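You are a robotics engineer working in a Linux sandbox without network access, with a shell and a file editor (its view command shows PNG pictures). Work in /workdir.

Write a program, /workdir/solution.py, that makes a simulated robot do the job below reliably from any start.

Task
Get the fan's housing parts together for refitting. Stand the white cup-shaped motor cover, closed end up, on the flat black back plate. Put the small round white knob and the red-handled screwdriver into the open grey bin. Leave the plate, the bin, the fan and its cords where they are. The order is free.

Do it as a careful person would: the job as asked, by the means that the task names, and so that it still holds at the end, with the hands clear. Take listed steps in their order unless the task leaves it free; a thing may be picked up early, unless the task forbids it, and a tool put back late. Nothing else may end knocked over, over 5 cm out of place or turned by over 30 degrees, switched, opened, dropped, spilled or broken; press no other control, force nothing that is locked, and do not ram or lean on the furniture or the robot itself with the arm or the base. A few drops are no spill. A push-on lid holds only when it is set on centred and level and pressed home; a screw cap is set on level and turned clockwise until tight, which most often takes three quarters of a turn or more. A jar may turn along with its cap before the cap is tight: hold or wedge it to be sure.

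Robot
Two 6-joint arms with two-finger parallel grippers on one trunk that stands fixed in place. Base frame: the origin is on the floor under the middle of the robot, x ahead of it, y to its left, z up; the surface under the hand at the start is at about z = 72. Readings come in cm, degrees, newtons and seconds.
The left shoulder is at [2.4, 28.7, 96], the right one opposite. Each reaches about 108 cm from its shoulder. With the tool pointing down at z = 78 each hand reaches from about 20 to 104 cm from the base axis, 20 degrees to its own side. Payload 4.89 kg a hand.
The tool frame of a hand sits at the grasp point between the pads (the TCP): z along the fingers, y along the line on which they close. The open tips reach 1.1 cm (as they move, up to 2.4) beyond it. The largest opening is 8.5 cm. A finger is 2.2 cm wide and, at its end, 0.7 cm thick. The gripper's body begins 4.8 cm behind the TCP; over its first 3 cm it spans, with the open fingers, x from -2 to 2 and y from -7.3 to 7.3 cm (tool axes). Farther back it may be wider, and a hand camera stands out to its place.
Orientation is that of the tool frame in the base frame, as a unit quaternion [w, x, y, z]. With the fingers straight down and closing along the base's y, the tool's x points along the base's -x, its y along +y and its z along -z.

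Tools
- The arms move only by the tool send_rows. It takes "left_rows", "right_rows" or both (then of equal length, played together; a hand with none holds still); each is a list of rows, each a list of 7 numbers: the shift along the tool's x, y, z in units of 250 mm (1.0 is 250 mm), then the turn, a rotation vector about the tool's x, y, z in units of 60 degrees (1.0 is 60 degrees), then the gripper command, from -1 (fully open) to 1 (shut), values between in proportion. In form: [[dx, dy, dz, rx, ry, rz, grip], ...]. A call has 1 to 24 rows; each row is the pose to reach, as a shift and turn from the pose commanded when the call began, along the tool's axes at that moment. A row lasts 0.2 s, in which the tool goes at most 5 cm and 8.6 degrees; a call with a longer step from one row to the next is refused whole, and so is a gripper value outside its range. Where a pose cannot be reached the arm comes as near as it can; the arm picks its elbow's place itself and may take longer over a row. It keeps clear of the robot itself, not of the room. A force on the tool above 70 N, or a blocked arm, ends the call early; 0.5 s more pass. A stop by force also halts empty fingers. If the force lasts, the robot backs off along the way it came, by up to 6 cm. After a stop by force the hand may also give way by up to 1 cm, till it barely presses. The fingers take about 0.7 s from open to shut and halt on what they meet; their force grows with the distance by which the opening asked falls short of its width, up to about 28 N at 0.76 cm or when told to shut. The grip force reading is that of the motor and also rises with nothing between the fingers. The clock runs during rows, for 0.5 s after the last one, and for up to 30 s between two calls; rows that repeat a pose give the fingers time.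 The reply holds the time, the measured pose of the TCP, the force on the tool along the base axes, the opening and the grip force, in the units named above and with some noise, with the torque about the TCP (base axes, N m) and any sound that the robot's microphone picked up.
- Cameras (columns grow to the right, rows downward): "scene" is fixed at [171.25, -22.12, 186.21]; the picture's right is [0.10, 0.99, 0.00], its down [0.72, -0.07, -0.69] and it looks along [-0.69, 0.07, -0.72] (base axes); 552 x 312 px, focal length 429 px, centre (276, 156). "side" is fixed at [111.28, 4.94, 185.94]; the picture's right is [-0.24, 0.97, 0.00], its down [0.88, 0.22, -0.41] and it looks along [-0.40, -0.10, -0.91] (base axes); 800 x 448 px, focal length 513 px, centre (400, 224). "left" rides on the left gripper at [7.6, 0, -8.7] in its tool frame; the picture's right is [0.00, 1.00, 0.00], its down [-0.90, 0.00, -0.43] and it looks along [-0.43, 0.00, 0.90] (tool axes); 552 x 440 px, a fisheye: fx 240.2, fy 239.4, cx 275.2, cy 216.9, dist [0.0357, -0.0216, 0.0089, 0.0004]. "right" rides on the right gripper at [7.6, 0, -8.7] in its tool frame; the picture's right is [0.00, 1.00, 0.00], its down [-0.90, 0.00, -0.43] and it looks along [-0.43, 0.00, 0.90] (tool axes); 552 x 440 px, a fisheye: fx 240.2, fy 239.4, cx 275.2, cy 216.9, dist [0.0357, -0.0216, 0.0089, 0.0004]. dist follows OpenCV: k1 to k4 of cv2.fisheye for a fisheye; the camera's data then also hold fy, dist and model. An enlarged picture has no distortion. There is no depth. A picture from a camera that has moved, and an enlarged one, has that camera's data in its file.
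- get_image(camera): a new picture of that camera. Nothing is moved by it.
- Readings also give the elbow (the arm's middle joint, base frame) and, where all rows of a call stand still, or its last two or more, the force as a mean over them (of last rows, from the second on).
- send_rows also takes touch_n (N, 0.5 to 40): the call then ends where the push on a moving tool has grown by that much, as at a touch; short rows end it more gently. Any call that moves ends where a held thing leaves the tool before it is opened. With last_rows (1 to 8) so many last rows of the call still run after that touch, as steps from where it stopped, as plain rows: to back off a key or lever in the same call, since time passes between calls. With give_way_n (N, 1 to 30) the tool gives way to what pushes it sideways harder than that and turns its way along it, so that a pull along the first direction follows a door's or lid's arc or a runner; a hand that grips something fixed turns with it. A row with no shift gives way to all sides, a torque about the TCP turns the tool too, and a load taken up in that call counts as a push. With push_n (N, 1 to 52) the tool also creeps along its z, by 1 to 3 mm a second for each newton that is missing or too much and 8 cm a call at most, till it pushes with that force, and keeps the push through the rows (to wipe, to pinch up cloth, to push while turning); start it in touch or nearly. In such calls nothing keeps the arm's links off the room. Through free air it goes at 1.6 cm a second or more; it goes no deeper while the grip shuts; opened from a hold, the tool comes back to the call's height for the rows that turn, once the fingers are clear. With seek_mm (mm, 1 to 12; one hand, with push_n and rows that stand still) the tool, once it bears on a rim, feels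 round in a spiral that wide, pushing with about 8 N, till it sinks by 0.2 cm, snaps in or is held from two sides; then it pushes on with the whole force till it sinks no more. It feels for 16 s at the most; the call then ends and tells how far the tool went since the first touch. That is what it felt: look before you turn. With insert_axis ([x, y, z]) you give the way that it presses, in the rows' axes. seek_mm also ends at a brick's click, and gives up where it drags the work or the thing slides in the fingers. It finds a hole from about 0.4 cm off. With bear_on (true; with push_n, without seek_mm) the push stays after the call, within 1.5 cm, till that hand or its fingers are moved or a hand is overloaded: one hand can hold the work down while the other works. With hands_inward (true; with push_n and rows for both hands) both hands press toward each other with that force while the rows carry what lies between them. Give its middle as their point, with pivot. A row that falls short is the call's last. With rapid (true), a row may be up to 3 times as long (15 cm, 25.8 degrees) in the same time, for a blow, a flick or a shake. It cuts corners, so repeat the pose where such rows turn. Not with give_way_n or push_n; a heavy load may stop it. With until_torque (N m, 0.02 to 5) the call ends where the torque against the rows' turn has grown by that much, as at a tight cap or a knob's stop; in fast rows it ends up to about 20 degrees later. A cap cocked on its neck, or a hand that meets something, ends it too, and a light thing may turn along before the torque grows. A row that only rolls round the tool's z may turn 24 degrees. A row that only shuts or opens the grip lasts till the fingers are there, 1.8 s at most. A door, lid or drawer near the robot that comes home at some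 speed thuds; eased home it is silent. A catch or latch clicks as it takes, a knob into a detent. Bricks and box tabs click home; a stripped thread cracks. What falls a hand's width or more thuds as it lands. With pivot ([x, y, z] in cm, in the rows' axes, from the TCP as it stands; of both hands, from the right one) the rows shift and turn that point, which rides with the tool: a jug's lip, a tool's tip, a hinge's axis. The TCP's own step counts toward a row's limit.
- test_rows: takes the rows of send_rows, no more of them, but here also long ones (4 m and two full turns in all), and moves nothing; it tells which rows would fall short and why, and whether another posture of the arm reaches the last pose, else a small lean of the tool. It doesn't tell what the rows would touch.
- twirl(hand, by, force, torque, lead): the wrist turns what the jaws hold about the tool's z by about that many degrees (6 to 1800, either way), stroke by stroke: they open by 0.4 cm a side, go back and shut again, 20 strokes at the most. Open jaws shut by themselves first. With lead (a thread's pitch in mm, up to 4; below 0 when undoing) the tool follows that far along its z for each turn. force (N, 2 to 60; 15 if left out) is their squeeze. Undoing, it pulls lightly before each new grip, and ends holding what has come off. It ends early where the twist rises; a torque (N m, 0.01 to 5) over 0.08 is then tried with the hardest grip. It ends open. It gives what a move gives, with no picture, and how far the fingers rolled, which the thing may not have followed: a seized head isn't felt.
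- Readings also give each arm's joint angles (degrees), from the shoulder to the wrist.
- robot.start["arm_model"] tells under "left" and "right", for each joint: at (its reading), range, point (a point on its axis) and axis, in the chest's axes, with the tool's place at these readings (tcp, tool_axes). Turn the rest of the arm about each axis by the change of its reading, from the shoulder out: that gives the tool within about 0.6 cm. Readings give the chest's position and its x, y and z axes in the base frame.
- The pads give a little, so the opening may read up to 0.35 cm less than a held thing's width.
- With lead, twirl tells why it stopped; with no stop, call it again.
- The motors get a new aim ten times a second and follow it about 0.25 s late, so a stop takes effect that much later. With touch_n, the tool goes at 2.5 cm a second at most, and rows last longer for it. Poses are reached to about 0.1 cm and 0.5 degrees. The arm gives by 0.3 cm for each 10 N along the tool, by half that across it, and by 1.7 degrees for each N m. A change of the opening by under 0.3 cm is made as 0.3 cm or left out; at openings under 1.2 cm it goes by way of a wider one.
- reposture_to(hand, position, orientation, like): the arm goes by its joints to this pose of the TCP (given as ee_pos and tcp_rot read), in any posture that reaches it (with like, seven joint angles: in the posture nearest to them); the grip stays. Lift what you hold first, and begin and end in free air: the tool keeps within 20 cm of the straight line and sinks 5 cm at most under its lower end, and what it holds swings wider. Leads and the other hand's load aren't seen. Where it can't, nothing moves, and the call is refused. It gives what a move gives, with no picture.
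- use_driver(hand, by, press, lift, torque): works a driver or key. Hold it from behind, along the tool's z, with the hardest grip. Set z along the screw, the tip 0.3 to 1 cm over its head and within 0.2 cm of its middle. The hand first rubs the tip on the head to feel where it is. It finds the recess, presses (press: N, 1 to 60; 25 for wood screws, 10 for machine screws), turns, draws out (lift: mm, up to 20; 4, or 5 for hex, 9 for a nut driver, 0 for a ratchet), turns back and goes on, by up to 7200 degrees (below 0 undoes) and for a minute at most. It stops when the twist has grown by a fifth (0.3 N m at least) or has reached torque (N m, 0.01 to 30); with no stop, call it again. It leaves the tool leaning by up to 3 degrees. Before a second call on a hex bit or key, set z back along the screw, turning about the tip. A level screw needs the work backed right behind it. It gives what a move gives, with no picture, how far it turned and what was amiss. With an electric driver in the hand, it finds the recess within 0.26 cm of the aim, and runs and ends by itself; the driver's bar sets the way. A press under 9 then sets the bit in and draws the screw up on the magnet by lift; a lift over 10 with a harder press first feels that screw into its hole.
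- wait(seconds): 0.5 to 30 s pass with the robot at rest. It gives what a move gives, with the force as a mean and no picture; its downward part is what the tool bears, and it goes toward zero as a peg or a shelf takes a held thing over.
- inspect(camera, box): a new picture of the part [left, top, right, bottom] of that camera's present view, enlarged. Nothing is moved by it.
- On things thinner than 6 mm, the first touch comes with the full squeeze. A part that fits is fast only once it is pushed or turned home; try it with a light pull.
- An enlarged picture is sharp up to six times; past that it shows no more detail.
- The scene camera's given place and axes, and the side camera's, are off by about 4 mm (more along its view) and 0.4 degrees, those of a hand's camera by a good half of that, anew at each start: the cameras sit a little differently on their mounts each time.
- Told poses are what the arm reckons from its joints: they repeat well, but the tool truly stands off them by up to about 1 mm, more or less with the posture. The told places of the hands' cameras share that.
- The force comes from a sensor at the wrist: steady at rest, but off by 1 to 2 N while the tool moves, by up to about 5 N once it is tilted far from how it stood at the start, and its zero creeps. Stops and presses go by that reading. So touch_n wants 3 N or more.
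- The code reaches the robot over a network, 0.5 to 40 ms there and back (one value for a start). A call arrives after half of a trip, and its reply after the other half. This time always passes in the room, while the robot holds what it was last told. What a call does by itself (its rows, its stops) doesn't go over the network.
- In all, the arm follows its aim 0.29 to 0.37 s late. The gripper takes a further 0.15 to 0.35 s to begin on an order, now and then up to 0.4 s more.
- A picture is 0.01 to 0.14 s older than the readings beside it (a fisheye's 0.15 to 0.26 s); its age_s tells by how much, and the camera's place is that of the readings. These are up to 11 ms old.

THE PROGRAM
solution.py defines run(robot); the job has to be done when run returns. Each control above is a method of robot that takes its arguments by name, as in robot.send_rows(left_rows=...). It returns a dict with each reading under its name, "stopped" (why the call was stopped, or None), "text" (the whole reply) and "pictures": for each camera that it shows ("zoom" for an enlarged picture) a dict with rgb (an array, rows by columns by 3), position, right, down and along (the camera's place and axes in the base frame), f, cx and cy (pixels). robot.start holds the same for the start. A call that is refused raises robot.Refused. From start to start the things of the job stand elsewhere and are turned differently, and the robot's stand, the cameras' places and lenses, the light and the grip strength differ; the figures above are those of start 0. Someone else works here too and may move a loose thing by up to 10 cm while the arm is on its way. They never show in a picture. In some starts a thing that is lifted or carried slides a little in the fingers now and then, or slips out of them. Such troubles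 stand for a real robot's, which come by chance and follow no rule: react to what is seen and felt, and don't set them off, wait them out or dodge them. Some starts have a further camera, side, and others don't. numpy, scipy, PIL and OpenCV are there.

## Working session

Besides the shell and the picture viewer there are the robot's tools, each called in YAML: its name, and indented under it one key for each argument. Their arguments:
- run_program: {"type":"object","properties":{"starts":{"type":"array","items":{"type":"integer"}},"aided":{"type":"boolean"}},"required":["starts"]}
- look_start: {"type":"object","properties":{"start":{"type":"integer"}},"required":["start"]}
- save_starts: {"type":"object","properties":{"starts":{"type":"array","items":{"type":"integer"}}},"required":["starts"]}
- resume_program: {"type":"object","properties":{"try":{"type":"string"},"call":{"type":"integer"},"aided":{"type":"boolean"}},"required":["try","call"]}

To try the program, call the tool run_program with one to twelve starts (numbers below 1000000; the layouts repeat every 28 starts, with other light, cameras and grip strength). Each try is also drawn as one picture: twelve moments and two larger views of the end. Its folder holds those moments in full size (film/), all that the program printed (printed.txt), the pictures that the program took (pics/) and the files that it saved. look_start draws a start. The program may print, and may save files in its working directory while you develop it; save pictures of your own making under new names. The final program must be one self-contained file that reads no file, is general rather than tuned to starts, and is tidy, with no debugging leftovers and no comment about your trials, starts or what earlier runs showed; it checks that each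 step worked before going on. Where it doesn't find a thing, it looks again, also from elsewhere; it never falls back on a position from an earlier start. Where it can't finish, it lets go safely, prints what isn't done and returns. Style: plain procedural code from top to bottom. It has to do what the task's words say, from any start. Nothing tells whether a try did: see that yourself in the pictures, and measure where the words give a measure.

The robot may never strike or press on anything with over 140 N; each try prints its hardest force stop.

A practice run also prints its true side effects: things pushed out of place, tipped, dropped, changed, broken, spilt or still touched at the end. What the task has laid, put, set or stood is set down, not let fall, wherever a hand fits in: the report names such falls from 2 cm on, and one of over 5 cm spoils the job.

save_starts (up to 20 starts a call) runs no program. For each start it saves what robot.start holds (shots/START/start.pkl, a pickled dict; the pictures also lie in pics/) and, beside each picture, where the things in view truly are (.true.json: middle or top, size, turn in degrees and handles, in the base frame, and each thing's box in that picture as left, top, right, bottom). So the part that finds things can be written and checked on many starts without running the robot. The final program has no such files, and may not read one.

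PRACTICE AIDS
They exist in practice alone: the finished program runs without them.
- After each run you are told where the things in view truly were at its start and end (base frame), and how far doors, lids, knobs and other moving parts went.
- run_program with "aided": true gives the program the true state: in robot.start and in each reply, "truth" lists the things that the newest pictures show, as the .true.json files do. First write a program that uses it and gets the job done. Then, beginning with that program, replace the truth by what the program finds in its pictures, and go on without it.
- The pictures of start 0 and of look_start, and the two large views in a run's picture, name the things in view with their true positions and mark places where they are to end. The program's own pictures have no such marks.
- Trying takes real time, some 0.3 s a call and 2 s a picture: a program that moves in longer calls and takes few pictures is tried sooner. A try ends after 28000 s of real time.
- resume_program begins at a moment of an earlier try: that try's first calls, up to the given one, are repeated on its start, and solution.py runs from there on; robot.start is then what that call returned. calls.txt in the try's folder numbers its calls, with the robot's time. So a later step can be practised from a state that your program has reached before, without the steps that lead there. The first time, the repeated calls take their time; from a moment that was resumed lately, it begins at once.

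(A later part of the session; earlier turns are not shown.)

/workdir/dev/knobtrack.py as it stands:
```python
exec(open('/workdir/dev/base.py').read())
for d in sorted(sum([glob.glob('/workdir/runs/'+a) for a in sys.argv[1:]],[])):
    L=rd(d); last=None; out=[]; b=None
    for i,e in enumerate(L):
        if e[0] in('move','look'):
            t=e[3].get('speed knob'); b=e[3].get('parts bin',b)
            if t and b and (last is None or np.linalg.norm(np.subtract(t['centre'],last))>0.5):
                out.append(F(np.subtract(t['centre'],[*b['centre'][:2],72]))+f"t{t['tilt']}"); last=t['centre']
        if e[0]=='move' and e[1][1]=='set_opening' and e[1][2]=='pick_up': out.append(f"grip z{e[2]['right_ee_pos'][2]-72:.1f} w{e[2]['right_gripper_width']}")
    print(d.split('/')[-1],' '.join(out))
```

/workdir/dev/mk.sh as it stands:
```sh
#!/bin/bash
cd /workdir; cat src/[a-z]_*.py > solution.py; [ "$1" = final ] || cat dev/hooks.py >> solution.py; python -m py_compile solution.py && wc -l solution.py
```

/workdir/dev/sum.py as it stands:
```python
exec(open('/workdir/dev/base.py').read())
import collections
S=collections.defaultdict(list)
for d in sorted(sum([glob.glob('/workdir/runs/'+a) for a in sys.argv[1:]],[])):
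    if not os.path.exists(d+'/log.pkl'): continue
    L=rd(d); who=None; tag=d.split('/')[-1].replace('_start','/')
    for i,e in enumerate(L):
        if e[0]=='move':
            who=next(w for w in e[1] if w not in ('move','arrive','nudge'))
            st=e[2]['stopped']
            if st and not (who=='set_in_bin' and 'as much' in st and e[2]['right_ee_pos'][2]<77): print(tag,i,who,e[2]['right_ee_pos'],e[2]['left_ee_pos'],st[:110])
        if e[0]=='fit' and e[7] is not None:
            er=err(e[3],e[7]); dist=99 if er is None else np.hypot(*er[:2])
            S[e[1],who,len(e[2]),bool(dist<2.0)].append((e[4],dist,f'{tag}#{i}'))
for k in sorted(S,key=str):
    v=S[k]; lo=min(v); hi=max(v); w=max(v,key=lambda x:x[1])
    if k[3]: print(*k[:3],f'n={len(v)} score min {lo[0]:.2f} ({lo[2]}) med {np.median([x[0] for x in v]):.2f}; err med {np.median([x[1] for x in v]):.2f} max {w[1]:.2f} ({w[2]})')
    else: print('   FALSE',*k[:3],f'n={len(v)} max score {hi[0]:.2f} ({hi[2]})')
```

View /workdir/runs/025_start14/film.png

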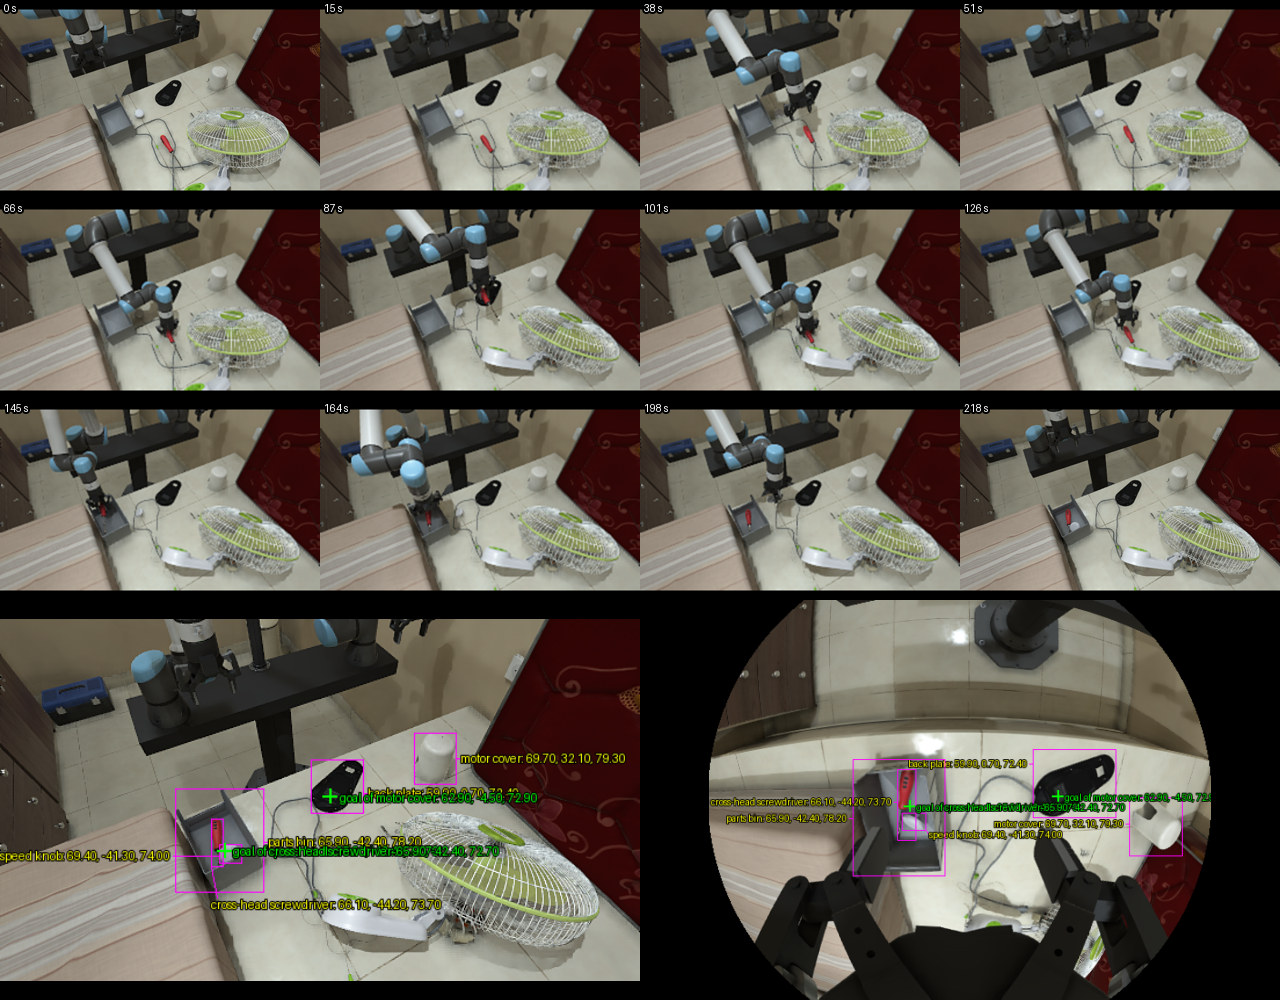

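View /workdir/runs/025_start15/film.png

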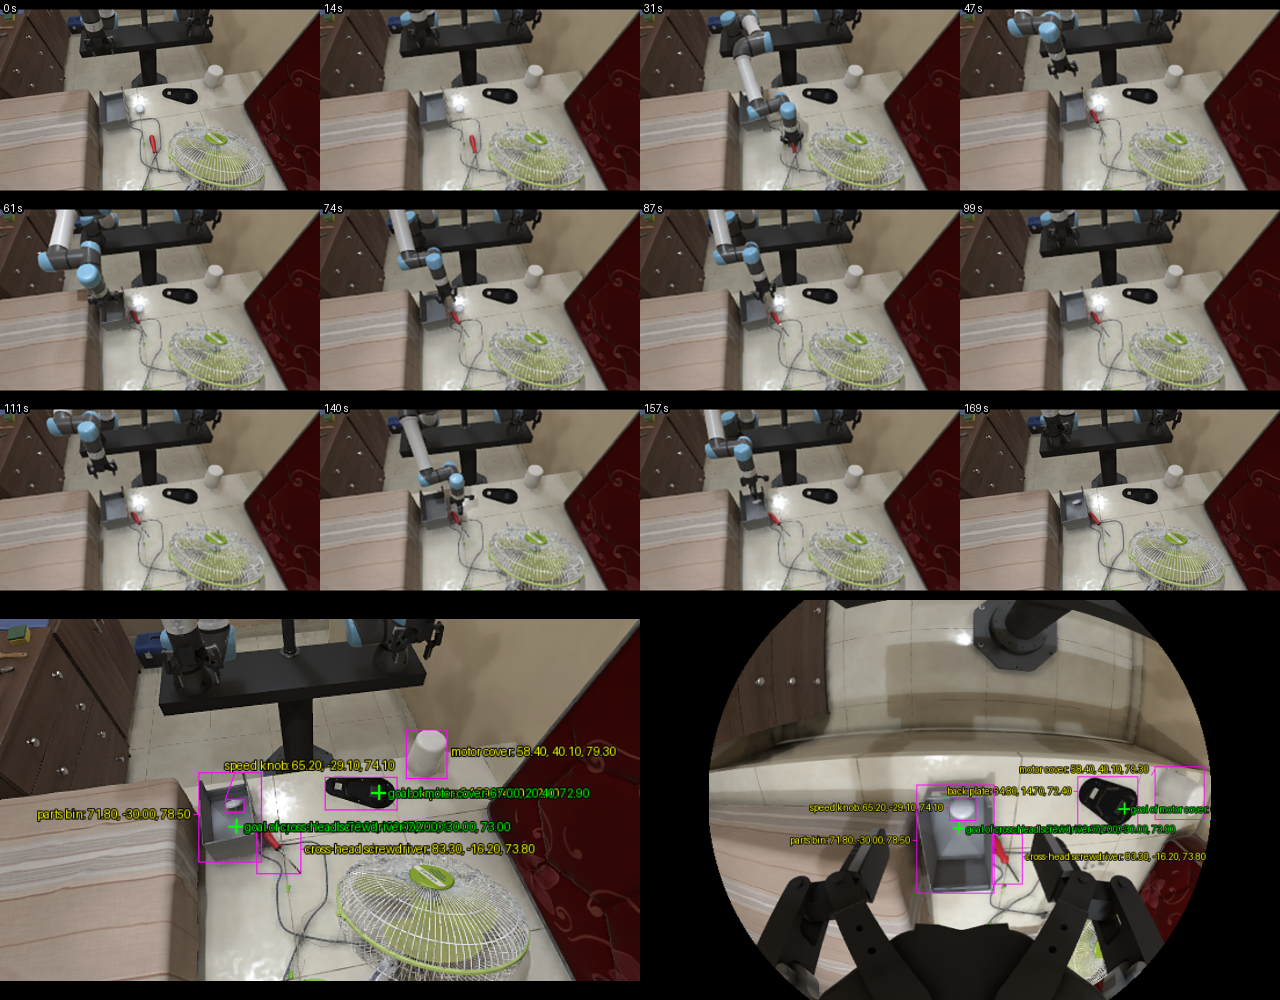

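```bash
cd /workdir; dev/mk.sh
```

```text
910 solution.py
```

run_program:
  starts: [56,57,58,59,60,61,62,63,64,65,66,67]
  aided: true

```text
start 56: the program ran to its end; ended at 218 s after 115 calls; force stops 0; side effects: none; picture: runs/026_start56/film.png
truly, at the start (base frame, cm): motor cover middle [63.3, 28.6, 79.3], turned -35.0 degrees; back plate middle [65.6, 1.2, 72.4], turned 150.0 degrees; speed knob middle [68.9, -24.8, 73.7], turned -43.0 degrees; parts bin middle [67.4, -45.1, 78.7], turned -89.0 degrees; cross-head screwdriver middle [97.5, -24.4, 73.3], turned 93.0 degrees
truly, at the end (base frame, cm): motor cover middle [68.6, 6.4, 79.8], turned -40.0 degrees; back plate middle [65.6, 1.2, 72.4], turned 150.0 degrees; speed knob middle [66.0, -41.7, 74.5], turned -44.0 degrees; parts bin middle [67.5, -44.8, 78.6], turned -89.0 degrees; cross-head screwdriver middle [67.6, -47.2, 74.0], turned 72.0 degrees
truly, parts that move: clamp screw turns from 0 (shut) to 1440 (open) degrees: 720 at the start, 720 to 720 on the way, 720 at the end; fan rotor turns from 0 (shut) to 360 (open) degrees: 0 at the start, 0 to 0 on the way, 0 at the end; fan base turns from -8 (shut) to 25 (open) degrees: 0 at the start, 0 to 0 on the way, 0 at the end; swivel neck turns from -40 (shut) to 40 (open) degrees: -24.6 at the start, -24.6 to -24.6 on the way, -24.6 at the end
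motor cover: the motor cover is not where it was
Done.

start 57: the program ran to its end; ended at 261 s after 137 calls; force stops 0; side effects: none; picture: runs/026_start57/film.png
truly, at the start (base frame, cm): motor cover middle [63.6, 34.6, 79.3], turned 5.0 degrees; back plate middle [53.3, 8.0, 72.4], turned -71.0 degrees; speed knob middle [59.4, -18.8, 73.7], turned -111.0 degrees; parts bin middle [62.4, -40.1, 78.7], turned -89.0 degrees; cross-head screwdriver middle [92.5, -19.4, 73.3], turned 93.0 degrees
truly, at the end (base frame, cm): motor cover middle [47.4, 5.9, 79.8], turned 0.0 degrees; back plate middle [53.3, 8.0, 72.4], turned -71.0 degrees; speed knob middle [61.4, -35.9, 74.3], turned -117.0 degrees; parts bin middle [62.5, -39.7, 78.6], turned -89.0 degrees; cross-head screwdriver middle [62.8, -42.2, 74.0], turned 71.0 degrees
truly, parts that move: fan rotor turns from 0 (shut) to 360 (open) degrees: 0 at the start, 0 to 0 on the way, 0 at the end; fan base turns from -8 (shut) to 25 (open) degrees: 0 at the start, 0 to 0 on the way, 0 at the end; swivel neck turns from -40 (shut) to 40 (open) degrees: -24.6 at the start, -24.6 to -24.6 on the way, -24.6 at the end
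knob: the knob is nowhere in sight
Done.

start 58: the program ran to its end; ended at 242 s after 125 calls; force stops 0; side effects: none; picture: runs/026_start58/film.png
truly, at the start (base frame, cm): motor cover middle [64.0, 55.9, 79.3], turned -116.0 degrees; back plate middle [65.4, 14.7, 72.4], turned -154.0 degrees; speed knob middle [60.3, -7.7, 73.7], turned -143.0 degrees; parts bin middle [72.4, -30.1, 78.7], turned -89.0 degrees; cross-head screwdriver middle [102.5, -9.4, 73.3], turned 93.0 degrees
truly, at the end (base frame, cm): motor cover middle [62.6, 20.0, 79.8], turned -116.0 degrees; back plate middle [65.4, 14.7, 72.4], turned -154.0 degrees; speed knob middle [70.9, -26.7, 74.4], turned -141.0 degrees; parts bin middle [72.3, -29.7, 78.6], turned -89.0 degrees; cross-head screwdriver middle [72.6, -32.3, 74.0], turned 72.0 degrees
truly, parts that move: fan rotor turns from 0 (shut) to 360 (open) degrees: 0 at the start, 0 to 0 on the way, 0 at the end; fan base turns from -8 (shut) to 25 (open) degrees: 0 at the start, 0 to 0 on the way, 0 at the end; swivel neck turns from -40 (shut) to 40 (open) degrees: -24.6 at the start, -24.6 to -24.6 on the way, -24.6 at the end
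Done.

start 59: the program ran to its end; ended at 286 s after 152 calls; force stops 0; side effects: none; picture: runs/026_start59/film.png
truly, at the start (base frame, cm): motor cover middle [59.0, 43.3, 79.3], turned 30.0 degrees; back plate middle [50.8, 5.6, 72.4], turned 34.0 degrees; speed knob middle [53.6, -22.6, 73.7], turned -173.0 degrees; parts bin middle [57.4, -35.1, 78.7], turned -89.0 degrees; cross-head screwdriver middle [87.5, -14.4, 73.3], turned 93.0 degrees; pivot bolt middle [73.3, 8.9, 72.5], turned -93.0 degrees
truly, at the end (base frame, cm): motor cover middle [54.1, 0.2, 79.8], turned 35.0 degrees; back plate middle [50.8, 5.6, 72.4], turned 34.0 degrees; speed knob middle [55.6, -31.1, 74.3], turned -169.0 degrees; parts bin middle [57.4, -34.8, 78.6], turned -89.0 degrees; cross-head screwdriver middle [57.6, -37.1, 74.0], turned 72.0 degrees
truly, parts that move: fan base turns from -8 (shut) to 25 (open) degrees: 0 at the start, 0 to 0 on the way, 0 at the end; fan rotor turns from 0 (shut) to 360 (open) degrees: 0 at the start, 0 to 0 on the way, 0 at the end; swivel neck turns from -40 (shut) to 40 (open) degrees: -24.6 at the start, -24.6 to -24.6 on the way, -24.6 at the end
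knob: stopped in row 3 (right hand): the held thing left the tool; the commanded pose is now the measured one
knob: stopped in row 2 (right hand): the held thing left the tool; the commanded pose is now the measured one
Done.

start 60: the program ran to its end; ended at 239 s after 123 calls; force stops 0; side effects: none; picture: runs/026_start60/film.png
truly, at the start (base frame, cm): motor cover middle [51.7, 43.2, 79.3], turned -91.0 degrees; back plate middle [47.6, 6.2, 72.4], turned 96.0 degrees; speed knob middle [41.9, -27.6, 73.7], turned -21.0 degrees; parts bin middle [57.4, -45.1, 78.7], turned -89.0 degrees; cross-head screwdriver middle [87.5, -24.4, 73.3], turned 93.0 degrees
truly, at the end (base frame, cm): motor cover middle [53.5, 6.4, 79.8], turned -96.0 degrees; back plate middle [47.6, 6.2, 72.4], turned 96.0 degrees; speed knob middle [55.9, -42.0, 74.5], turned -28.0 degrees; parts bin middle [57.4, -44.8, 78.6], turned -89.0 degrees; cross-head screwdriver middle [57.6, -47.1, 74.0], turned 72.0 degrees
truly, parts that move: fan rotor turns from 0 (shut) to 360 (open) degrees: 0 at the start, 0 to 0 on the way, 0 at the end; fan base turns from -8 (shut) to 25 (open) degrees: 0 at the start, 0 to 0 on the way, 0 at the end; swivel neck turns from -40 (shut) to 40 (open) degrees: -24.6 at the start, -24.6 to -24.6 on the way, -24.6 at the end; speed switch turns from 0 (shut) to 360 (open) degrees: -0 at the start, -0 to -0 on the way, -0 at the end
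Done.

start 61: the program ran to its end; ended at 237 s after 122 calls; force stops 0; side effects: none; picture: runs/026_start61/film.png
truly, at the start (base frame, cm): motor cover middle [48.3, 18.6, 79.3], turned -12.0 degrees; back plate middle [50.9, -4.1, 72.4], turned -82.0 degrees; speed knob middle [47.1, -30.9, 73.7], turned -155.0 degrees; parts bin middle [57.4, -45.1, 78.7], turned -89.0 degrees; cross-head screwdriver middle [87.5, -24.4, 73.3], turned 93.0 degrees; pivot bolt middle [73.3, -1.1, 72.5], turned -93.0 degrees; front guard middle [94.3, 2.9, 93.0], turned 18.0 degrees; fan rotor middle [96.5, 2.8, 89.9], turned to 0.0 degrees (shut 0.0, open 360.0)
truly, at the end (base frame, cm): motor cover middle [44.8, -5.1, 79.8], turned -10.0 degrees; back plate middle [50.9, -4.1, 72.4], turned -82.0 degrees; speed knob middle [56.6, -41.1, 74.4], turned -173.0 degrees; parts bin middle [57.3, -44.7, 78.6], turned -89.0 degrees; cross-head screwdriver middle [57.6, -47.3, 74.0], turned 71.0 degrees
truly, parts that move: fan rotor turns from 0 (shut) to 360 (open) degrees: 0 at the start, 0 to 0 on the way, 0 at the end; fan base turns from -8 (shut) to 25 (open) degrees: 0 at the start, 0 to 0 on the way, 0 at the end; swivel neck turns from -40 (shut) to 40 (open) degrees: -24.6 at the start, -24.6 to -24.6 on the way, -24.6 at the end
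Done.

start 62: the program ran to its end; ended at 236 s after 123 calls; force stops 0; side effects: none; picture: runs/026_start62/film.png
truly, at the start (base frame, cm): motor cover middle [70.2, 28.7, 79.3], turned -59.0 degrees; back plate middle [64.6, 6.8, 72.4], turned 80.0 degrees; speed knob middle [69.6, -22.5, 73.7], turned -80.0 degrees; parts bin middle [67.4, -35.1, 78.7], turned -89.0 degrees; cross-head screwdriver middle [97.5, -14.4, 73.3], turned 93.0 degrees
truly, at the end (base frame, cm): motor cover middle [70.7, 5.6, 79.8], turned -57.0 degrees; back plate middle [64.6, 6.8, 72.4], turned 80.0 degrees; speed knob middle [66.1, -31.8, 74.5], turned -77.0 degrees; parts bin middle [67.3, -34.7, 78.6], turned -89.0 degrees; cross-head screwdriver middle [67.7, -37.0, 74.0], turned 72.0 degrees
truly, parts that move: fan base turns from -8 (shut) to 25 (open) degrees: 0 at the start, 0 to 0 on the way, 0 at the end; fan rotor turns from 0 (shut) to 360 (open) degrees: 0 at the start, 0 to 0 on the way, 0 at the end; swivel neck turns from -40 (shut) to 40 (open) degrees: -24.6 at the start, -24.6 to -24.6 on the way, -24.6 at the end
Done.

start 63: the program ran to its end; ended at 245 s after 124 calls; force stops 0; side effects: none; picture: runs/026_start63/film.png
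truly, at the start (base frame, cm): motor cover middle [58.4, 40.1, 79.3], turned -149.0 degrees; back plate middle [50.9, 0.1, 72.4], turned -12.0 degrees; speed knob middle [48.8, -21.7, 73.7], turned 147.0 degrees; parts bin middle [62.4, -35.1, 78.7], turned -89.0 degrees; cross-head screwdriver middle [92.5, -14.4, 73.3], turned 93.0 degrees
truly, at the end (base frame, cm): motor cover middle [49.5, -6.0, 79.8], turned -144.0 degrees; back plate middle [50.9, 0.1, 72.4], turned -12.0 degrees; speed knob middle [61.3, -32.2, 74.7], turned 133.0 degrees; parts bin middle [62.6, -35.1, 78.6], turned -89.0 degrees; cross-head screwdriver middle [62.7, -37.2, 73.9], turned 71.0 degrees
truly, parts that move: fan base turns from -8 (shut) to 25 (open) degrees: 0 at the start, 0 to 0 on the way, 0 at the end; fan rotor turns from 0 (shut) to 360 (open) degrees: 0 at the start, 0 to 0 on the way, 0 at the end; swivel neck turns from -40 (shut) to 40 (open) degrees: -24.6 at the start, -24.6 to -24.6 on the way, -24.6 at the end
Done.

start 64: the program ran to its end; ended at 254 s after 132 calls; force stops 0; side effects: none; picture: runs/026_start64/film.png
truly, at the start (base frame, cm): motor cover middle [56.2, 51.9, 79.3], turned -66.0 degrees; back plate middle [52.8, 5.0, 72.4], turned 139.0 degrees; speed knob middle [53.1, -16.3, 73.7], turned -153.0 degrees; parts bin middle [62.4, -35.1, 78.7], turned -89.0 degrees; cross-head screwdriver middle [92.5, -14.4, 73.3], turned 93.0 degrees; front guard middle [99.3, 12.9, 93.0], turned 18.0 degrees; pivot bolt middle [78.3, 8.9, 72.5], turned -93.0 degrees; fan rotor middle [101.5, 12.8, 89.9], turned to 0.0 degrees (shut 0.0, open 360.0)
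truly, at the end (base frame, cm): motor cover middle [56.7, 9.6, 79.8], turned -62.0 degrees; back plate middle [52.8, 5.0, 72.4], turned 139.0 degrees; speed knob middle [61.2, -31.7, 74.5], turned -156.0 degrees; parts bin middle [62.3, -34.8, 78.6], turned -89.0 degrees; cross-head screwdriver middle [62.5, -37.1, 74.0], turned 72.0 degrees
truly, parts that move: fan rotor turns from 0 (shut) to 360 (open) degrees: 0 at the start, 0 to 0 on the way, 0 at the end; clamp screw turns from 0 (shut) to 1440 (open) degrees: 720 at the start, 720 to 720 on the way, 720 at the end; fan base turns from -8 (shut) to 25 (open) degrees: 0 at the start, 0 to 0 on the way, 0 at the end; swivel neck turns from -40 (shut) to 40 (open) degrees: -24.6 at the start, -24.6 to -24.6 on the way, -24.6 at the end
motor cover: the motor cover is not where it was
Done.

start 65: the program ran to its end; ended at 263 s after 131 calls; force stops 0; side effects: none; picture: runs/026_start65/film.png
truly, at the start (base frame, cm): motor cover middle [43.4, 39.9, 79.3], turned 6.0 degrees; back plate middle [49.4, 3.2, 72.4], turned 112.0 degrees; speed knob middle [41.6, -20.0, 73.7], turned 112.0 degrees; parts bin middle [57.4, -35.1, 78.7], turned -89.0 degrees; cross-head screwdriver middle [87.5, -14.4, 73.3], turned 93.0 degrees; front guard middle [94.3, 12.9, 93.0], turned 18.0 degrees; swing cord toggle middle [81.1, -20.0, 72.5], turned -98.0 degrees; pivot bolt middle [73.3, 8.9, 72.5], turned -93.0 degrees; pivot nut middle [75.0, 12.1, 72.3], turned -70.0 degrees
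truly, at the end (base frame, cm): motor cover middle [55.0, 5.3, 79.8], turned -7.0 degrees; back plate middle [49.4, 3.2, 72.4], turned 112.0 degrees; speed knob middle [56.0, -31.7, 74.4], turned 95.0 degrees; parts bin middle [57.3, -34.7, 78.6], turned -89.0 degrees; cross-head screwdriver middle [57.6, -37.1, 74.0], turned 72.0 degrees
truly, parts that move: fan base turns from -8 (shut) to 25 (open) degrees: 0 at the start, 0 to 0 on the way, 0 at the end; fan rotor turns from 0 (shut) to 360 (open) degrees: 0 at the start, 0 to 0 on the way, 0 at the end; swivel neck turns from -40 (shut) to 40 (open) degrees: -24.6 at the start, -24.6 to -24.6 on the way, -24.6 at the end; clamp screw turns from 0 (shut) to 1440 (open) degrees: 720 at the start, 720 to 720 on the way, 720 at the end
motor cover: the motor cover is not where it was
Done.

start 66: the program ran to its end; ended at 234 s after 123 calls; force stops 0; side effects: none; picture: runs/026_start66/film.png
truly, at the start (base frame, cm): motor cover middle [57.9, 33.4, 79.3], turned -67.0 degrees; back plate middle [45.8, -4.2, 72.4], turned -163.0 degrees; speed knob middle [52.7, -25.1, 73.7], turned -107.0 degrees; parts bin middle [52.4, -40.1, 78.7], turned -89.0 degrees; cross-head screwdriver middle [82.5, -19.4, 73.3], turned 93.0 degrees; front guard middle [89.3, 7.9, 93.0], turned 18.0 degrees
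truly, at the end (base frame, cm): motor cover middle [44.1, 1.3, 79.8], turned -60.0 degrees; back plate middle [45.8, -4.2, 72.4], turned -163.0 degrees; speed knob middle [51.5, -36.0, 74.3], turned -108.0 degrees; parts bin middle [52.3, -39.8, 78.6], turned -89.0 degrees; cross-head screwdriver middle [52.8, -42.1, 74.0], turned 71.0 degrees
truly, parts that move: fan base turns from -8 (shut) to 25 (open) degrees: 0 at the start, 0 to 0 on the way, 0 at the end; fan rotor turns from 0 (shut) to 360 (open) degrees: 0 at the start, 0 to 0 on the way, 0 at the end; swivel neck turns from -40 (shut) to 40 (open) degrees: -24.6 at the start, -24.6 to -24.6 on the way, -24.6 at the end
Done.

start 67: the program ran to its end; ended at 238 s after 122 calls; force stops 0; side effects: none; picture: runs/026_start67/film.png
truly, at the start (base frame, cm): motor cover middle [53.8, 49.6, 79.3], turned -99.0 degrees; back plate middle [64.3, 18.9, 72.4], turned -14.0 degrees; speed knob middle [53.8, -4.5, 73.7], turned -16.0 degrees; parts bin middle [62.4, -30.1, 78.7], turned -89.0 degrees; cross-head screwdriver middle [92.5, -9.4, 73.3], turned 93.0 degrees; front guard middle [99.3, 17.9, 93.0], turned 18.0 degrees; fan rotor middle [101.5, 17.8, 89.9], turned to 0.0 degrees (shut 0.0, open 360.0); pivot bolt middle [78.3, 13.9, 72.5], turned -93.0 degrees
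truly, at the end (base frame, cm): motor cover middle [62.9, 12.6, 79.8], turned -98.0 degrees; back plate middle [64.3, 18.9, 72.4], turned -14.0 degrees; speed knob middle [60.9, -27.0, 74.4], turned -15.0 degrees; parts bin middle [62.3, -29.7, 78.6], turned -89.0 degrees; cross-head screwdriver middle [62.6, -32.2, 74.0], turned 73.0 degrees
truly, parts that move: fan rotor turns from 0 (shut) to 360 (open) degrees: 0 at the start, 0 to 0 on the way, 0 at the end; fan base turns from -8 (shut) to 25 (open) degrees: 0 at the start, 0 to 0 on the way, 0 at the end; swivel neck turns from -40 (shut) to 40 (open) degrees: -24.6 at the start, -24.6 to -24.6 on the way, -24.6 at the end
Done.
```

```bash
cd /workdir; python dev/knobtrack.py '026*'; python dev/sum.py '026*'; grep -H held runs/026*/trace.txt | sed 's/runs.//; s/trace.txt: *//'; echo; awk '/see.*knob/{p=1} p' runs/026_start59/trace.txt | grep -v "view_bin\|see#.* bin" | head -70 | cut -c1-170; echo; awk '/held.*knob/{p=1} p' runs/026_start57/trace.txt | head -32 | cut -c1-170;  echo; awk '/see.*knob/{p=1} p' runs/026_start63/trace.txt | head -32 | cut -c1-170
```

```text
026_start56 [1.5 20.3 1.7]t0 grip z2.6 w3.12 grip z2.0 w6.08 [-1.6 2.2 18.9]t9 [-1.5 3.1 2.5]t2
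026_start57 [-3.0 21.3 1.7]t0 grip z2.6 w3.12 grip z2.0 w6.08 [-1.5 1.9 18.9]t12 [-1.1 3.8 2.3]t41
026_start58 [-12.1 22.4 1.7]t0 grip z2.6 w3.11 grip z2.0 w6.13 [-1.6 2.7 18.8]t9 [-1.4 3.0 2.4]t2
026_start59 [-3.8 12.5 1.7]t0 grip z2.6 w3.12 grip z2.0 w6.12 [1.3 12.6 1.6]t41 grip z2.3 w4.52 [-2.0 2.0 18.9]t45 [-1.8 3.7 2.3]t39
026_start60 [-15.5 17.5 1.7]t0 grip z2.6 w3.11 grip z2.0 w6.16 [-1.5 2.1 19.0]t14 [-1.5 2.8 2.5]t15
026_start61 [-10.3 14.2 1.7]t0 grip z2.5 w3.12 grip z2.0 w6.12 [-1.4 2.0 18.9]t11 [-0.7 3.6 2.4]t40
026_start62 [2.2 12.6 1.7]t0 grip z2.6 w3.13 grip z2.1 w6.09 [-1.4 2.3 18.9]t19 [-1.2 2.9 2.5]t18
026_start63 [-13.6 13.4 1.7]t0 grip z2.5 w3.12 grip z2.0 w6.08 [-1.4 1.9 19.0]t17 [-1.3 2.9 2.7]t17
026_start64 [-9.3 18.8 1.7]t0 grip z2.6 w3.12 grip z2.0 w6.16 [-1.3 2.2 19.1]t13 [-1.1 3.1 2.5]t2
026_start65 [-15.8 15.1 1.7]t0 grip z2.6 w3.12 grip z2.0 w6.15 [-1.6 2.5 18.8]t8 [-1.3 3.0 2.4]t2
026_start66 [0.3 15.0 1.7]t0 grip z2.6 w3.12 grip z2.0 w6.03 [-1.3 1.9 19.2]t18 [-0.8 3.8 2.3]t41
026_start67 [-8.6 25.6 1.7]t0 grip z2.5 w3.12 grip z2.0 w6.04 [-1.6 2.0 18.9]t7 [-1.4 2.7 2.4]t2
026/59 56 pick_up [60.42, -21.76, 76.37] [47.96, 29.98, 111.97] stopped in row 3 (right hand): the held thing left the tool; the commanded pose is now the measured one
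026/59 58 rise [60.36, -20.81, 82.18] [47.98, 29.99, 111.97] stopped in row 2 (right hand): the held thing left the tool; the commanded pose is now the measured one
back plate find 1 n=12 score min 0.80 (026/58#78) med 0.83; err med 0.21 max 0.38 (026/63#78)
back plate view_plate 1 n=38 score min 0.63 (026/61#151) med 0.84; err med 0.20 max 0.37 (026/59#189)
bin find 1 n=12 score min 0.54 (026/56#3) med 0.62; err med 0.15 max 1.12 (026/62#3)
bin set_in_bin 1 n=24 score min 0.43 (026/62#25) med 0.51; err med 0.29 max 0.75 (026/60#25)
bin view_bin 2 n=50 score min 0.46 (026/66#70) med 0.55; err med 0.13 max 0.58 (026/61#70)
knob come_down 1 n=13 score min 0.53 (026/62#51) med 0.64; err med 0.12 max 0.30 (026/59#51)
   FALSE knob find 1 n=5 max score 0.42 (026/59#72)
knob find 1 n=17 score min 0.39 (026/57#74) med 0.77; err med 0.42 max 1.27 (026/57#74)
knob hover_over 1 n=14 score min 0.62 (026/59#84) med 0.66; err med 0.11 max 0.27 (026/61#48)
knob view_bin 2 n=13 score min 0.32 (026/57#71) med 0.74; err med 0.19 max 0.30 (026/56#71)
motor cover come_down 1 n=14 score min 0.52 (026/56#93) med 0.73; err med 0.23 max 0.36 (026/56#93)
motor cover come_down 2 n=12 score min 0.51 (026/61#118) med 0.59; err med 0.15 max 0.28 (026/57#139)
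motor cover find 1 n=45 score min 0.37 (026/61#75) med 0.63; err med 0.35 max 0.72 (026/59#185)
motor cover hover_over 1 n=14 score min 0.66 (026/61#93) med 0.72; err med 0.29 max 0.38 (026/62#93)
motor cover hover_over 2 n=12 score min 0.48 (026/66#115) med 0.57; err med 0.16 max 0.32 (026/56#106)
motor cover view_plate 1 n=38 score min 0.28 (026/60#109) med 0.63; err med 0.31 max 0.79 (026/66#81)
screwdriver come_down 1 n=12 score min 0.54 (026/64#17) med 0.60; err med 0.06 max 0.18 (026/64#17)
screwdriver find 1 n=12 score min 0.70 (026/56#11) med 0.73; err med 0.26 max 0.51 (026/62#11)
screwdriver hover_over 1 n=12 score min 0.65 (026/62#14) med 0.68; err med 0.10 max 0.16 (026/66#14)
screwdriver view_bin 2 n=12 score min 0.55 (026/61#37) med 0.59; err med 0.14 max 0.29 (026/57#37)
026_start56/held#24 cross-head screwdriver in tool [-4.71 0.01 2.65] tilt 94
026_start56/held#59 speed knob in tool [-0.03 -0.04 0.16] tilt 9
026_start57/held#24 cross-head screwdriver in tool [-4.58 0.02 3.32] tilt 97
026_start57/held#59 speed knob in tool [-0.28 0.04 0.22] tilt 12
026_start58/held#24 cross-head screwdriver in tool [-4.71 -0.09 2.65] tilt 94
026_start58/held#59 speed knob in tool [0.05 -0.06 0.21] tilt 9
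026_start59/held#24 cross-head screwdriver in tool [-4.73 -0.02 2.65] tilt 94
026_start59/88.8 bring_to_bin/pick_up R[60.4 -21.8 76.4] F[-2.0 0.0 6.7] w3.25 stopped in row 3 (right hand): the held thing left the tool; the commanded pose is now the measured one
026_start59/90.9 back_out/rise R[60.4 -20.8 82.2] F[0.7 0.2 0.3] w2.53 stopped in row 2 (right hand): the held thing left the tool; the commanded pose is now the measured one
026_start59/held#98 speed knob in tool [-0.16 -0.50 0.13] tilt 45
026_start60/held#24 cross-head screwdriver in tool [-4.66 0.02 2.69] tilt 94
026_start60/held#59 speed knob in tool [-0.10 0.02 0.19] tilt 14
026_start61/held#24 cross-head screwdriver in tool [-4.63 0.02 2.94] tilt 95
026_start61/held#59 speed knob in tool [-0.31 0.04 0.22] tilt 11
026_start62/held#24 cross-head screwdriver in tool [-4.65 -0.02 3.02] tilt 95
026_start62/held#59 speed knob in tool [0.02 0.04 0.24] tilt 19
026_start63/held#24 cross-head screwdriver in tool [-4.59 -0.00 2.58] tilt 94
026_start63/held#59 speed knob in tool [-0.23 0.10 0.20] tilt 17
026_start64/held#24 cross-head screwdriver in tool [-4.40 -0.00 3.27] tilt 97
026_start64/held#59 speed knob in tool [0.08 0.05 0.11] tilt 13
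026_start65/held#24 cross-head screwdriver in tool [-4.60 0.00 2.62] tilt 94
026_start65/held#59 speed knob in tool [-0.08 -0.05 0.17] tilt 8
026_start66/held#24 cross-head screwdriver in tool [-4.79 0.02 2.73] tilt 94
026_start66/held#59 speed knob in tool [-0.27 0.16 0.03] tilt 18
026_start67/held#24 cross-head screwdriver in tool [-4.61 0.07 2.55] tilt 94
026_start67/held#59 speed knob in tool [-0.13 -0.11 0.21] tilt 7

      see#45 knob [53.7 -22.6 72.8 -7.5 0.0] score 0.82 err [0.09 0.05 -1.75 -7.50 0.00] 11.6s
71.3 pick_up/hover_over R[53.6 -22.7 92.6] F[0.2 0.4 0.5] w8.51 
      see#48 knob [53.6 -22.5 74.7 -0.4 0.0] score 0.71 err [-0.04 0.09 0.05 -0.45 0.00] 0.7s
77.2 come_down/arrive R[53.6 -22.5 81.0] F[0.1 0.0 0.1] w8.51 
      see#51 knob [53.6 -22.3 74.7 -7.2 0.0] score 0.64 err [0.01 0.30 0.05 -7.20 0.00] 1.6s
80.8 come_down/arrive R[53.6 -22.3 75.0] F[0.1 -0.2 0.7] w8.51 
82.0 pick_up/come_down R[53.6 -22.2 74.0] F[0.4 -0.2 1.0] w8.51 
83.8 pick_up/set_opening R[53.6 -22.2 74.0] F[1.0 -0.2 1.4] w6.12 
85.0 pick_up/arrive R[53.6 -22.3 75.7] F[-0.1 0.0 -0.5] w6.12 
88.8 bring_to_bin/pick_up R[60.4 -21.8 76.4] F[-2.0 0.0 6.7] w3.25 stopped in row 3 (right hand): the held thing left the tool; the commanded pose is now the measured one
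90.1 bring_to_bin/back_out R[60.5 -21.8 76.4] F[-1.3 -0.4 6.7] w3.19 
90.9 back_out/rise R[60.4 -20.8 82.2] F[0.7 0.2 0.3] w2.53 stopped in row 2 (right hand): the held thing left the tool; the commanded pose is now the measured one
92.1 bring_to_bin/back_out R[60.4 -20.8 82.1] F[0.1 0.0 -0.2] w2.53 
93.8 let_go/set_opening R[60.4 -20.8 82.1] F[0.7 -0.2 -0.2] w3.84 
95.4 back_out/rise R[60.3 -19.1 94.1] F[0.5 0.5 0.1] w3.84 
104.3 bring_to_bin/find R[52.0 -26.0 112.0] F[0.1 -0.4 0.8] w8.51 
      see#69 knob [60.0 -22.5 74.7 -3.3 0.0] score 0.52 err [0.61 -0.01 0.37 -93.30 -41.00] 5.2s
109.1 bring_to_bin/find R[52.1 -40.0 110.1] F[0.2 0.1 0.6] w8.51 
      see#72 knob [48.8 -38.8 72.8 4.2 0.0] score 0.42 err [-10.57 -16.33 -1.43 -85.80 -41.00] 8.1s
114.9 bring_to_bin/find R[49.9 -10.0 110.0] F[0.1 -0.4 0.2] w8.51 
      see#75 knob [60.0 -22.7 74.7 -7.5 0.0] score 0.50 err [0.56 -0.16 0.37 -97.50 -41.00] 6.2s
120.2 bring_to_bin/find R[66.1 -24.0 108.0] F[-0.6 -0.2 0.0] w8.51 
      see#78 knob [67.3 -22.8 74.2 247.2 42.0] score 0.38 err [7.95 -0.25 -0.08 157.20 1.00] 3.7s
124.6 bring_to_bin/find R[62.0 -20.0 102.0] F[0.4 -1.2 0.9] w8.51 
      see#81 knob [59.2 -22.5 74.2 99.5 42.0] score 0.52 err [-0.22 0.00 -0.08 9.50 1.00] 1.8s
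129.9 pick_up/hover_over R[59.9 -22.5 91.0] F[0.4 0.5 0.3] w8.51 
      see#84 knob [59.3 -22.4 74.2 98.4 42.0] score 0.62 err [-0.09 0.14 -0.08 8.40 1.00] 0.2s
131.3 pick_up/hover_over R[59.3 -22.3 91.0] F[1.0 0.0 0.4] w8.51 
      see#87 knob [59.4 -22.4 74.2 98.6 42.0] score 0.63 err [-0.04 0.11 -0.08 8.60 1.00] 0.2s
136.4 come_down/arrive R[59.4 -22.4 80.9] F[0.1 0.7 0.7] w8.51 
      see#90 knob [59.4 -22.4 74.2 101.3 42.0] score 0.58 err [-0.03 0.15 -0.08 11.35 1.00] 0.3s
139.9 come_down/arrive R[59.4 -22.4 75.0] F[0.3 0.0 0.9] w8.51 
141.3 pick_up/come_down R[59.4 -22.3 74.0] F[0.4 0.4 0.6] w8.51 
143.3 pick_up/set_opening R[59.4 -22.3 74.3] F[-0.8 -0.2 7.6] w4.52 
144.5 pick_up/arrive R[59.4 -22.4 75.5] F[0.1 0.2 -0.2] w4.52 
145.8 bring_to_bin/pick_up R[60.3 -21.8 75.8] F[0.4 0.0 0.3] w4.52 
147.6 pick_up/rise R[60.3 -19.5 91.0] F[0.2 0.2 0.3] w4.48 
149.4 set_in_bin/arrive R[56.0 -33.0 91.1] F[-0.4 0.2 0.4] w4.48 
      held#98 speed knob in tool [-0.16 -0.50 0.13] tilt 45
156.0 bring_to_bin/set_in_bin R[55.9 -32.1 77.5] F[-0.5 -0.3 0.6] w4.48 
158.2 bring_to_bin/set_in_bin R[56.0 -31.9 75.3] F[0.2 0.5 1.6] w4.48 stopped in row 8 (right hand): the force on the tool changed by as much as was asked; the commanded 
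159.8 let_go/set_opening R[56.0 -31.9 75.3] F[-1.0 0.0 0.5] w5.79 
162.2 bring_to_bin/back_out R[55.9 -33.0 91.1] F[-0.4 -0.1 0.0] w5.79 
163.3 back_out/rise R[55.4 -33.1 94.0] F[-0.6 0.5 0.7] w5.79 
      see#110 knob [55.8 -30.9 75.1 124.8 34.3] score 0.42 err [-0.24 -0.10 0.11 3.89 -4.65] 0.8s
172.9 bring_to_plate/park R[48.0 -30.0 112.0] F[0.1 -0.4 0.5] w8.51 
174.1 bring_to_plate/find L[52.0 28.0 112.0] F[-0.2 0.3 0.6] w8.51 
      see#114 motor cover [59.2 43.2 72.0 0.0 0.0] score 0.65 err [0.21 -0.09 0.00 0.00 0.00] 0.7s
175.9 view_plate/find L[52.0 28.0 112.0] F[-0.3 0.4 0.9] w8.51 
      see#117 back plate [54.3 0.4 72.0 303.9 0.0] score 0.83 err [0.15 -0.21 0.00 -0.12 0.00] 0.3s
178.1 bring_to_plate/view_plate L[50.2 11.1 104.0] F[-0.1 0.7 0.3] w8.51 
      see#120 motor cover [59.2 43.1 72.0 0.0 0.0] score 0.66 err [0.21 -0.16 0.00 0.00 0.00] 0.1s
      see#121 back plate [54.4 0.3 72.0 303.9 0.0] score 0.85 err [0.23 -0.26 0.00 -0.06 0.00] 0.1s
180.8 bring_to_plate/view_mattress L[59.1 41.2 104.1] F[0.1 -0.3 1.6] w8.51 
      see#124 mattress [66.9 50.7 72.0 0.0 0.0] score 0.76 0.1s
184.2 bring_to_plate/slide_cover L[62.2 42.1 99.5] F[0.3 0.5 1.4] w8.51 
187.5 slide_cover/arrive L[61.6 48.2 99.5] F[0.4 0.3 1.0] w8.51 
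188.5 slide_cover/hover_over L[61.5 48.2 99.5] F[0.6 0.4 1.0] w8.51 
      see#129 motor cover [59.3 43.2 72.0 0.0 0.0] score 0.68 err [0.26 -0.12 0.00 0.00 0.00] 0.1s
192.7 come_down/arrive L[61.6 48.2 91.5] F[0.3 0.5 1.2] w8.51 
      see#132 motor cover [59.2 43.2 72.0 0.0 0.0] score 0.66 err [0.25 -0.11 0.00 0.00 0.00] 0.2s
196.5 come_down/arrive L[61.6 48.3 84.5] F[0.1 0.4 1.1] w8.51 
197.9 slide_cover/come_down L[61.6 48.3 83.5] F[0.4 0.6 1.4] w8.51 
199.4 slide_cover/arrive L[61.0 47.1 83.5] F[0.5 0.8 1.2] w8.51 
206.2 slide_cover/arrive L[62.4 31.3 83.5] F[0.3 1.3 1.2] w8.51 
211.1 slide_cover/arrive L[63.4 21.3 83.4] F[0.7 0.7 0.9] w8.51 
212.5 bring_to_plate/slide_cover L[63.9 22.5 83.5] F[0.2 0.1 0.7] w8.51 
214.7 bring_to_plate/release_cover L[64.0 22.5 96.0] F[0.3 0.7 0.7] w8.51 
217.6 bring_to_plate/find L[51.9 28.0 112.0] F[-0.1 0.0 0.5] w8.51 
      see#142 motor cover [61.3 16.9 72.0 0.0 0.0] score 0.55 err [0.12 -0.19 0.00 0.00 0.00] 0.6s

      held#59 speed knob in tool [-0.28 0.04 0.22] tilt 12
      see#60 bin [62.6 -39.1 72.3 1.2 3.5] score 0.50 err [0.19 0.60 -0.05 0.25 0.55] 0.3s
101.2 bring_to_bin/set_in_bin R[60.9 -36.9 77.5] F[0.0 -0.1 -0.5] w6.08 
103.5 bring_to_bin/set_in_bin R[60.9 -36.9 75.1] F[1.4 0.2 0.6] w6.08 stopped in row 9 (right hand): the force on the tool changed by as much as was asked; the commanded 
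105.1 let_go/set_opening R[60.9 -36.9 75.1] F[0.2 -0.4 -1.0] w7.36 
107.8 bring_to_bin/back_out R[60.9 -37.8 91.2] F[0.0 -0.6 -0.8] w7.36 
108.8 back_out/rise R[60.4 -38.0 94.0] F[0.3 -0.6 -1.2] w7.36 
112.7 bring_to_bin/view_bin R[70.4 -39.5 99.0] F[-0.5 0.4 -0.2] w8.52 
114.6 bring_to_bin/view_bin R[54.4 -39.9 101.0] F[0.3 -0.9 -0.5] w8.52 
      see#70 bin [62.4 -39.3 72.3 0.2 3.3] score 0.50 err [-0.09 0.19 -0.05 -0.75 1.30] 3.4s
      see#71 knob [61.4 -35.6 75.0 179.8 38.2] score 0.32 err [-0.07 -0.28 0.03 7.98 -2.75] 2.0s
119.2 bring_to_bin/find R[51.9 -26.0 112.0] F[-0.3 -0.8 -0.6] w8.52 
      see#74 knob [62.0 -36.5 74.2 333.6 42.0] score 0.39 err [0.57 -1.13 -0.78 161.68 1.00] 4.1s
123.9 bring_to_bin/find R[52.1 -40.0 110.0] F[0.0 0.1 -0.4] w8.52 
      see#77 knob [61.9 -35.5 74.2 189.5 42.0] score 0.44 err [0.37 -0.16 -0.78 17.63 1.00] 6.1s
129.5 bring_to_bin/find R[50.0 -10.0 110.0] F[0.1 -0.8 -0.2] w8.52 
      see#80 knob [100.0 8.0 74.2 339.1 42.0] score 0.39 err [38.52 43.28 -0.78 167.23 1.00] 6.6s
135.0 bring_to_bin/find R[66.0 -24.1 107.9] F[0.6 -0.4 -1.2] w8.52 
      see#83 knob [78.9 -28.9 72.8 5.4 0.0] score 0.37 err [17.43 6.43 -2.13 -166.47 -41.00] 3.7s
139.6 bring_to_bin/find R[62.0 -20.0 102.0] F[0.0 -0.3 0.4] w8.52 
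      see#86 knob [46.6 -33.4 74.7 6.4 0.0] score 0.39 err [-14.88 1.89 -0.33 -165.42 -41.00] 2.6s
143.5 bring_to_bin/view_bin R[70.4 -39.2 98.9] F[0.3 -0.1 0.0] w8.52 
145.4 bring_to_bin/view_bin R[54.4 -39.3 101.0] F[-0.3 0.3 0.7] w8.52 
      see#91 bin [62.3 -39.6 72.3 0.4 1.4] score 0.50 err [-0.16 -0.13 -0.05 -0.56 -0.60] 1.3s
      see#92 knob [61.3 -35.5 75.2 176.7 37.7] score 0.37 err [-0.15 -0.21 0.26 4.83 -3.35] 0.9s
149.3 bring_to_plate/park R[47.9 -30.0 112.1] F[0.2 -0.7 -0.6] w8.52 
150.6 bring_to_plate/find L[52.0 28.0 112.0] F[0.5 0.6 0.8] w8.52 
      see#96 motor cover [63.7 34.2 72.0 0.0 0.0] score 0.63 err [0.08 -0.39 0.00 0.00 0.00] 0.6s
152.2 view_plate/find L[52.0 28.0 112.0] F[1.1 0.2 0.7] w8.52 
      see#99 back plate [47.6 5.9 72.0 198.2 0.0] score 0.85 err [0.01 -0.17 0.00 -0.81 0.00] 0.5s
154.8 bring_to_plate/view_plate L[62.9 9.9 103.9] F[0.7 1.4 0.3] w8.52 
      see#102 motor cover [63.8 34.4 72.0 0.0 0.0] score 0.70 err [0.24 -0.25 0.00 0.00 0.00] 0.1s

      see#45 knob [48.9 -21.7 72.8 4.2 0.0] score 0.81 err [0.08 0.02 -1.75 4.20 0.00] 7.6s
72.6 pick_up/hover_over R[48.9 -21.7 92.5] F[0.0 -0.4 -0.3] w8.53 
      see#48 knob [48.8 -21.6 74.7 -4.6 0.0] score 0.62 err [0.04 0.06 0.05 -4.65 0.00] 1.6s
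78.6 come_down/arrive R[48.8 -21.6 81.0] F[0.2 -0.4 0.1] w8.53 
      see#51 knob [48.8 -21.5 74.7 0.4 0.0] score 0.59 err [0.00 0.19 0.05 0.45 0.00] 1.1s
82.3 come_down/arrive R[48.8 -21.5 75.0] F[-0.4 -0.2 0.4] w8.53 
83.8 pick_up/come_down R[48.8 -21.5 74.0] F[0.0 0.0 -0.3] w8.53 
85.8 pick_up/set_opening R[48.8 -21.5 74.0] F[0.3 -0.4 0.1] w6.08 
87.1 pick_up/arrive R[48.7 -21.6 75.7] F[-0.3 -0.6 -1.8] w6.08 
94.6 bring_to_bin/pick_up R[65.3 -21.8 75.8] F[0.4 0.1 0.1] w6.08 
96.5 pick_up/rise R[65.3 -19.6 91.0] F[-0.2 0.5 -1.2] w6.08 
98.4 set_in_bin/arrive R[61.0 -32.9 91.2] F[-0.2 -0.4 0.1] w6.08 
      held#59 speed knob in tool [-0.23 0.10 0.20] tilt 17
      see#60 bin [62.5 -34.3 72.3 0.4 3.5] score 0.54 err [0.04 0.39 -0.05 -0.56 0.55] 1.1s
105.2 bring_to_bin/set_in_bin R[61.0 -32.1 77.5] F[-0.3 -0.5 -0.2] w6.08 
107.5 bring_to_bin/set_in_bin R[61.0 -31.9 75.1] F[0.5 -1.4 1.8] w6.08 stopped in row 9 (right hand): the force on the tool changed by as much as was asked; the commanded
109.3 let_go/set_opening R[61.0 -32.0 75.1] F[0.2 -0.5 0.1] w7.44 
112.0 bring_to_bin/back_out R[60.9 -32.9 91.2] F[-0.6 -0.3 -0.2] w7.44 
113.1 back_out/rise R[60.4 -33.1 94.0] F[-0.1 -0.1 -0.3] w7.44 
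117.0 bring_to_bin/view_bin R[70.5 -34.5 99.0] F[0.6 -0.7 -0.1] w8.53 
119.0 bring_to_bin/view_bin R[54.5 -34.9 100.9] F[0.3 0.8 -0.2] w8.53 
      see#70 bin [62.6 -34.8 72.3 0.4 3.2] score 0.55 err [0.04 -0.04 -0.05 -0.56 0.25] 3.7s
      see#71 knob [61.1 -32.6 75.6 344.8 16.5] score 0.77 err [-0.04 -0.19 0.09 29.75 -0.50] 2.8s
123.2 bring_to_plate/park R[48.0 -30.0 112.0] F[0.2 -0.2 -0.3] w8.53 
124.5 bring_to_plate/find L[52.0 28.0 112.0] F[0.1 0.1 1.4] w8.53 
      see#75 motor cover [58.0 40.2 72.0 0.0 0.0] score 0.63 err [-0.36 0.11 0.00 0.00 0.00] 2.3s
126.4 view_plate/find L[52.0 28.0 112.0] F[-0.1 0.0 1.1] w8.53 
      see#78 back plate [49.3 -5.7 72.0 257.8 0.0] score 0.84 err [-0.34 0.17 0.00 -0.25 0.00] 2.1s
129.0 bring_to_plate/view_plate L[55.1 7.1 103.9] F[0.5 0.1 0.6] w8.53 
      see#81 motor cover [58.3 40.6 72.0 0.0 0.0] score 0.74 err [-0.11 0.49 0.00 0.00 0.00] 0.3s
      see#82 back plate [49.4 -5.7 72.0 257.6 0.0] score 0.83 err [-0.25 0.12 0.00 -0.44 0.00] 0.3s
131.8 bring_to_plate/view_mattress L[58.4 38.5 104.1] F[0.4 0.2 2.1] w8.53 
```

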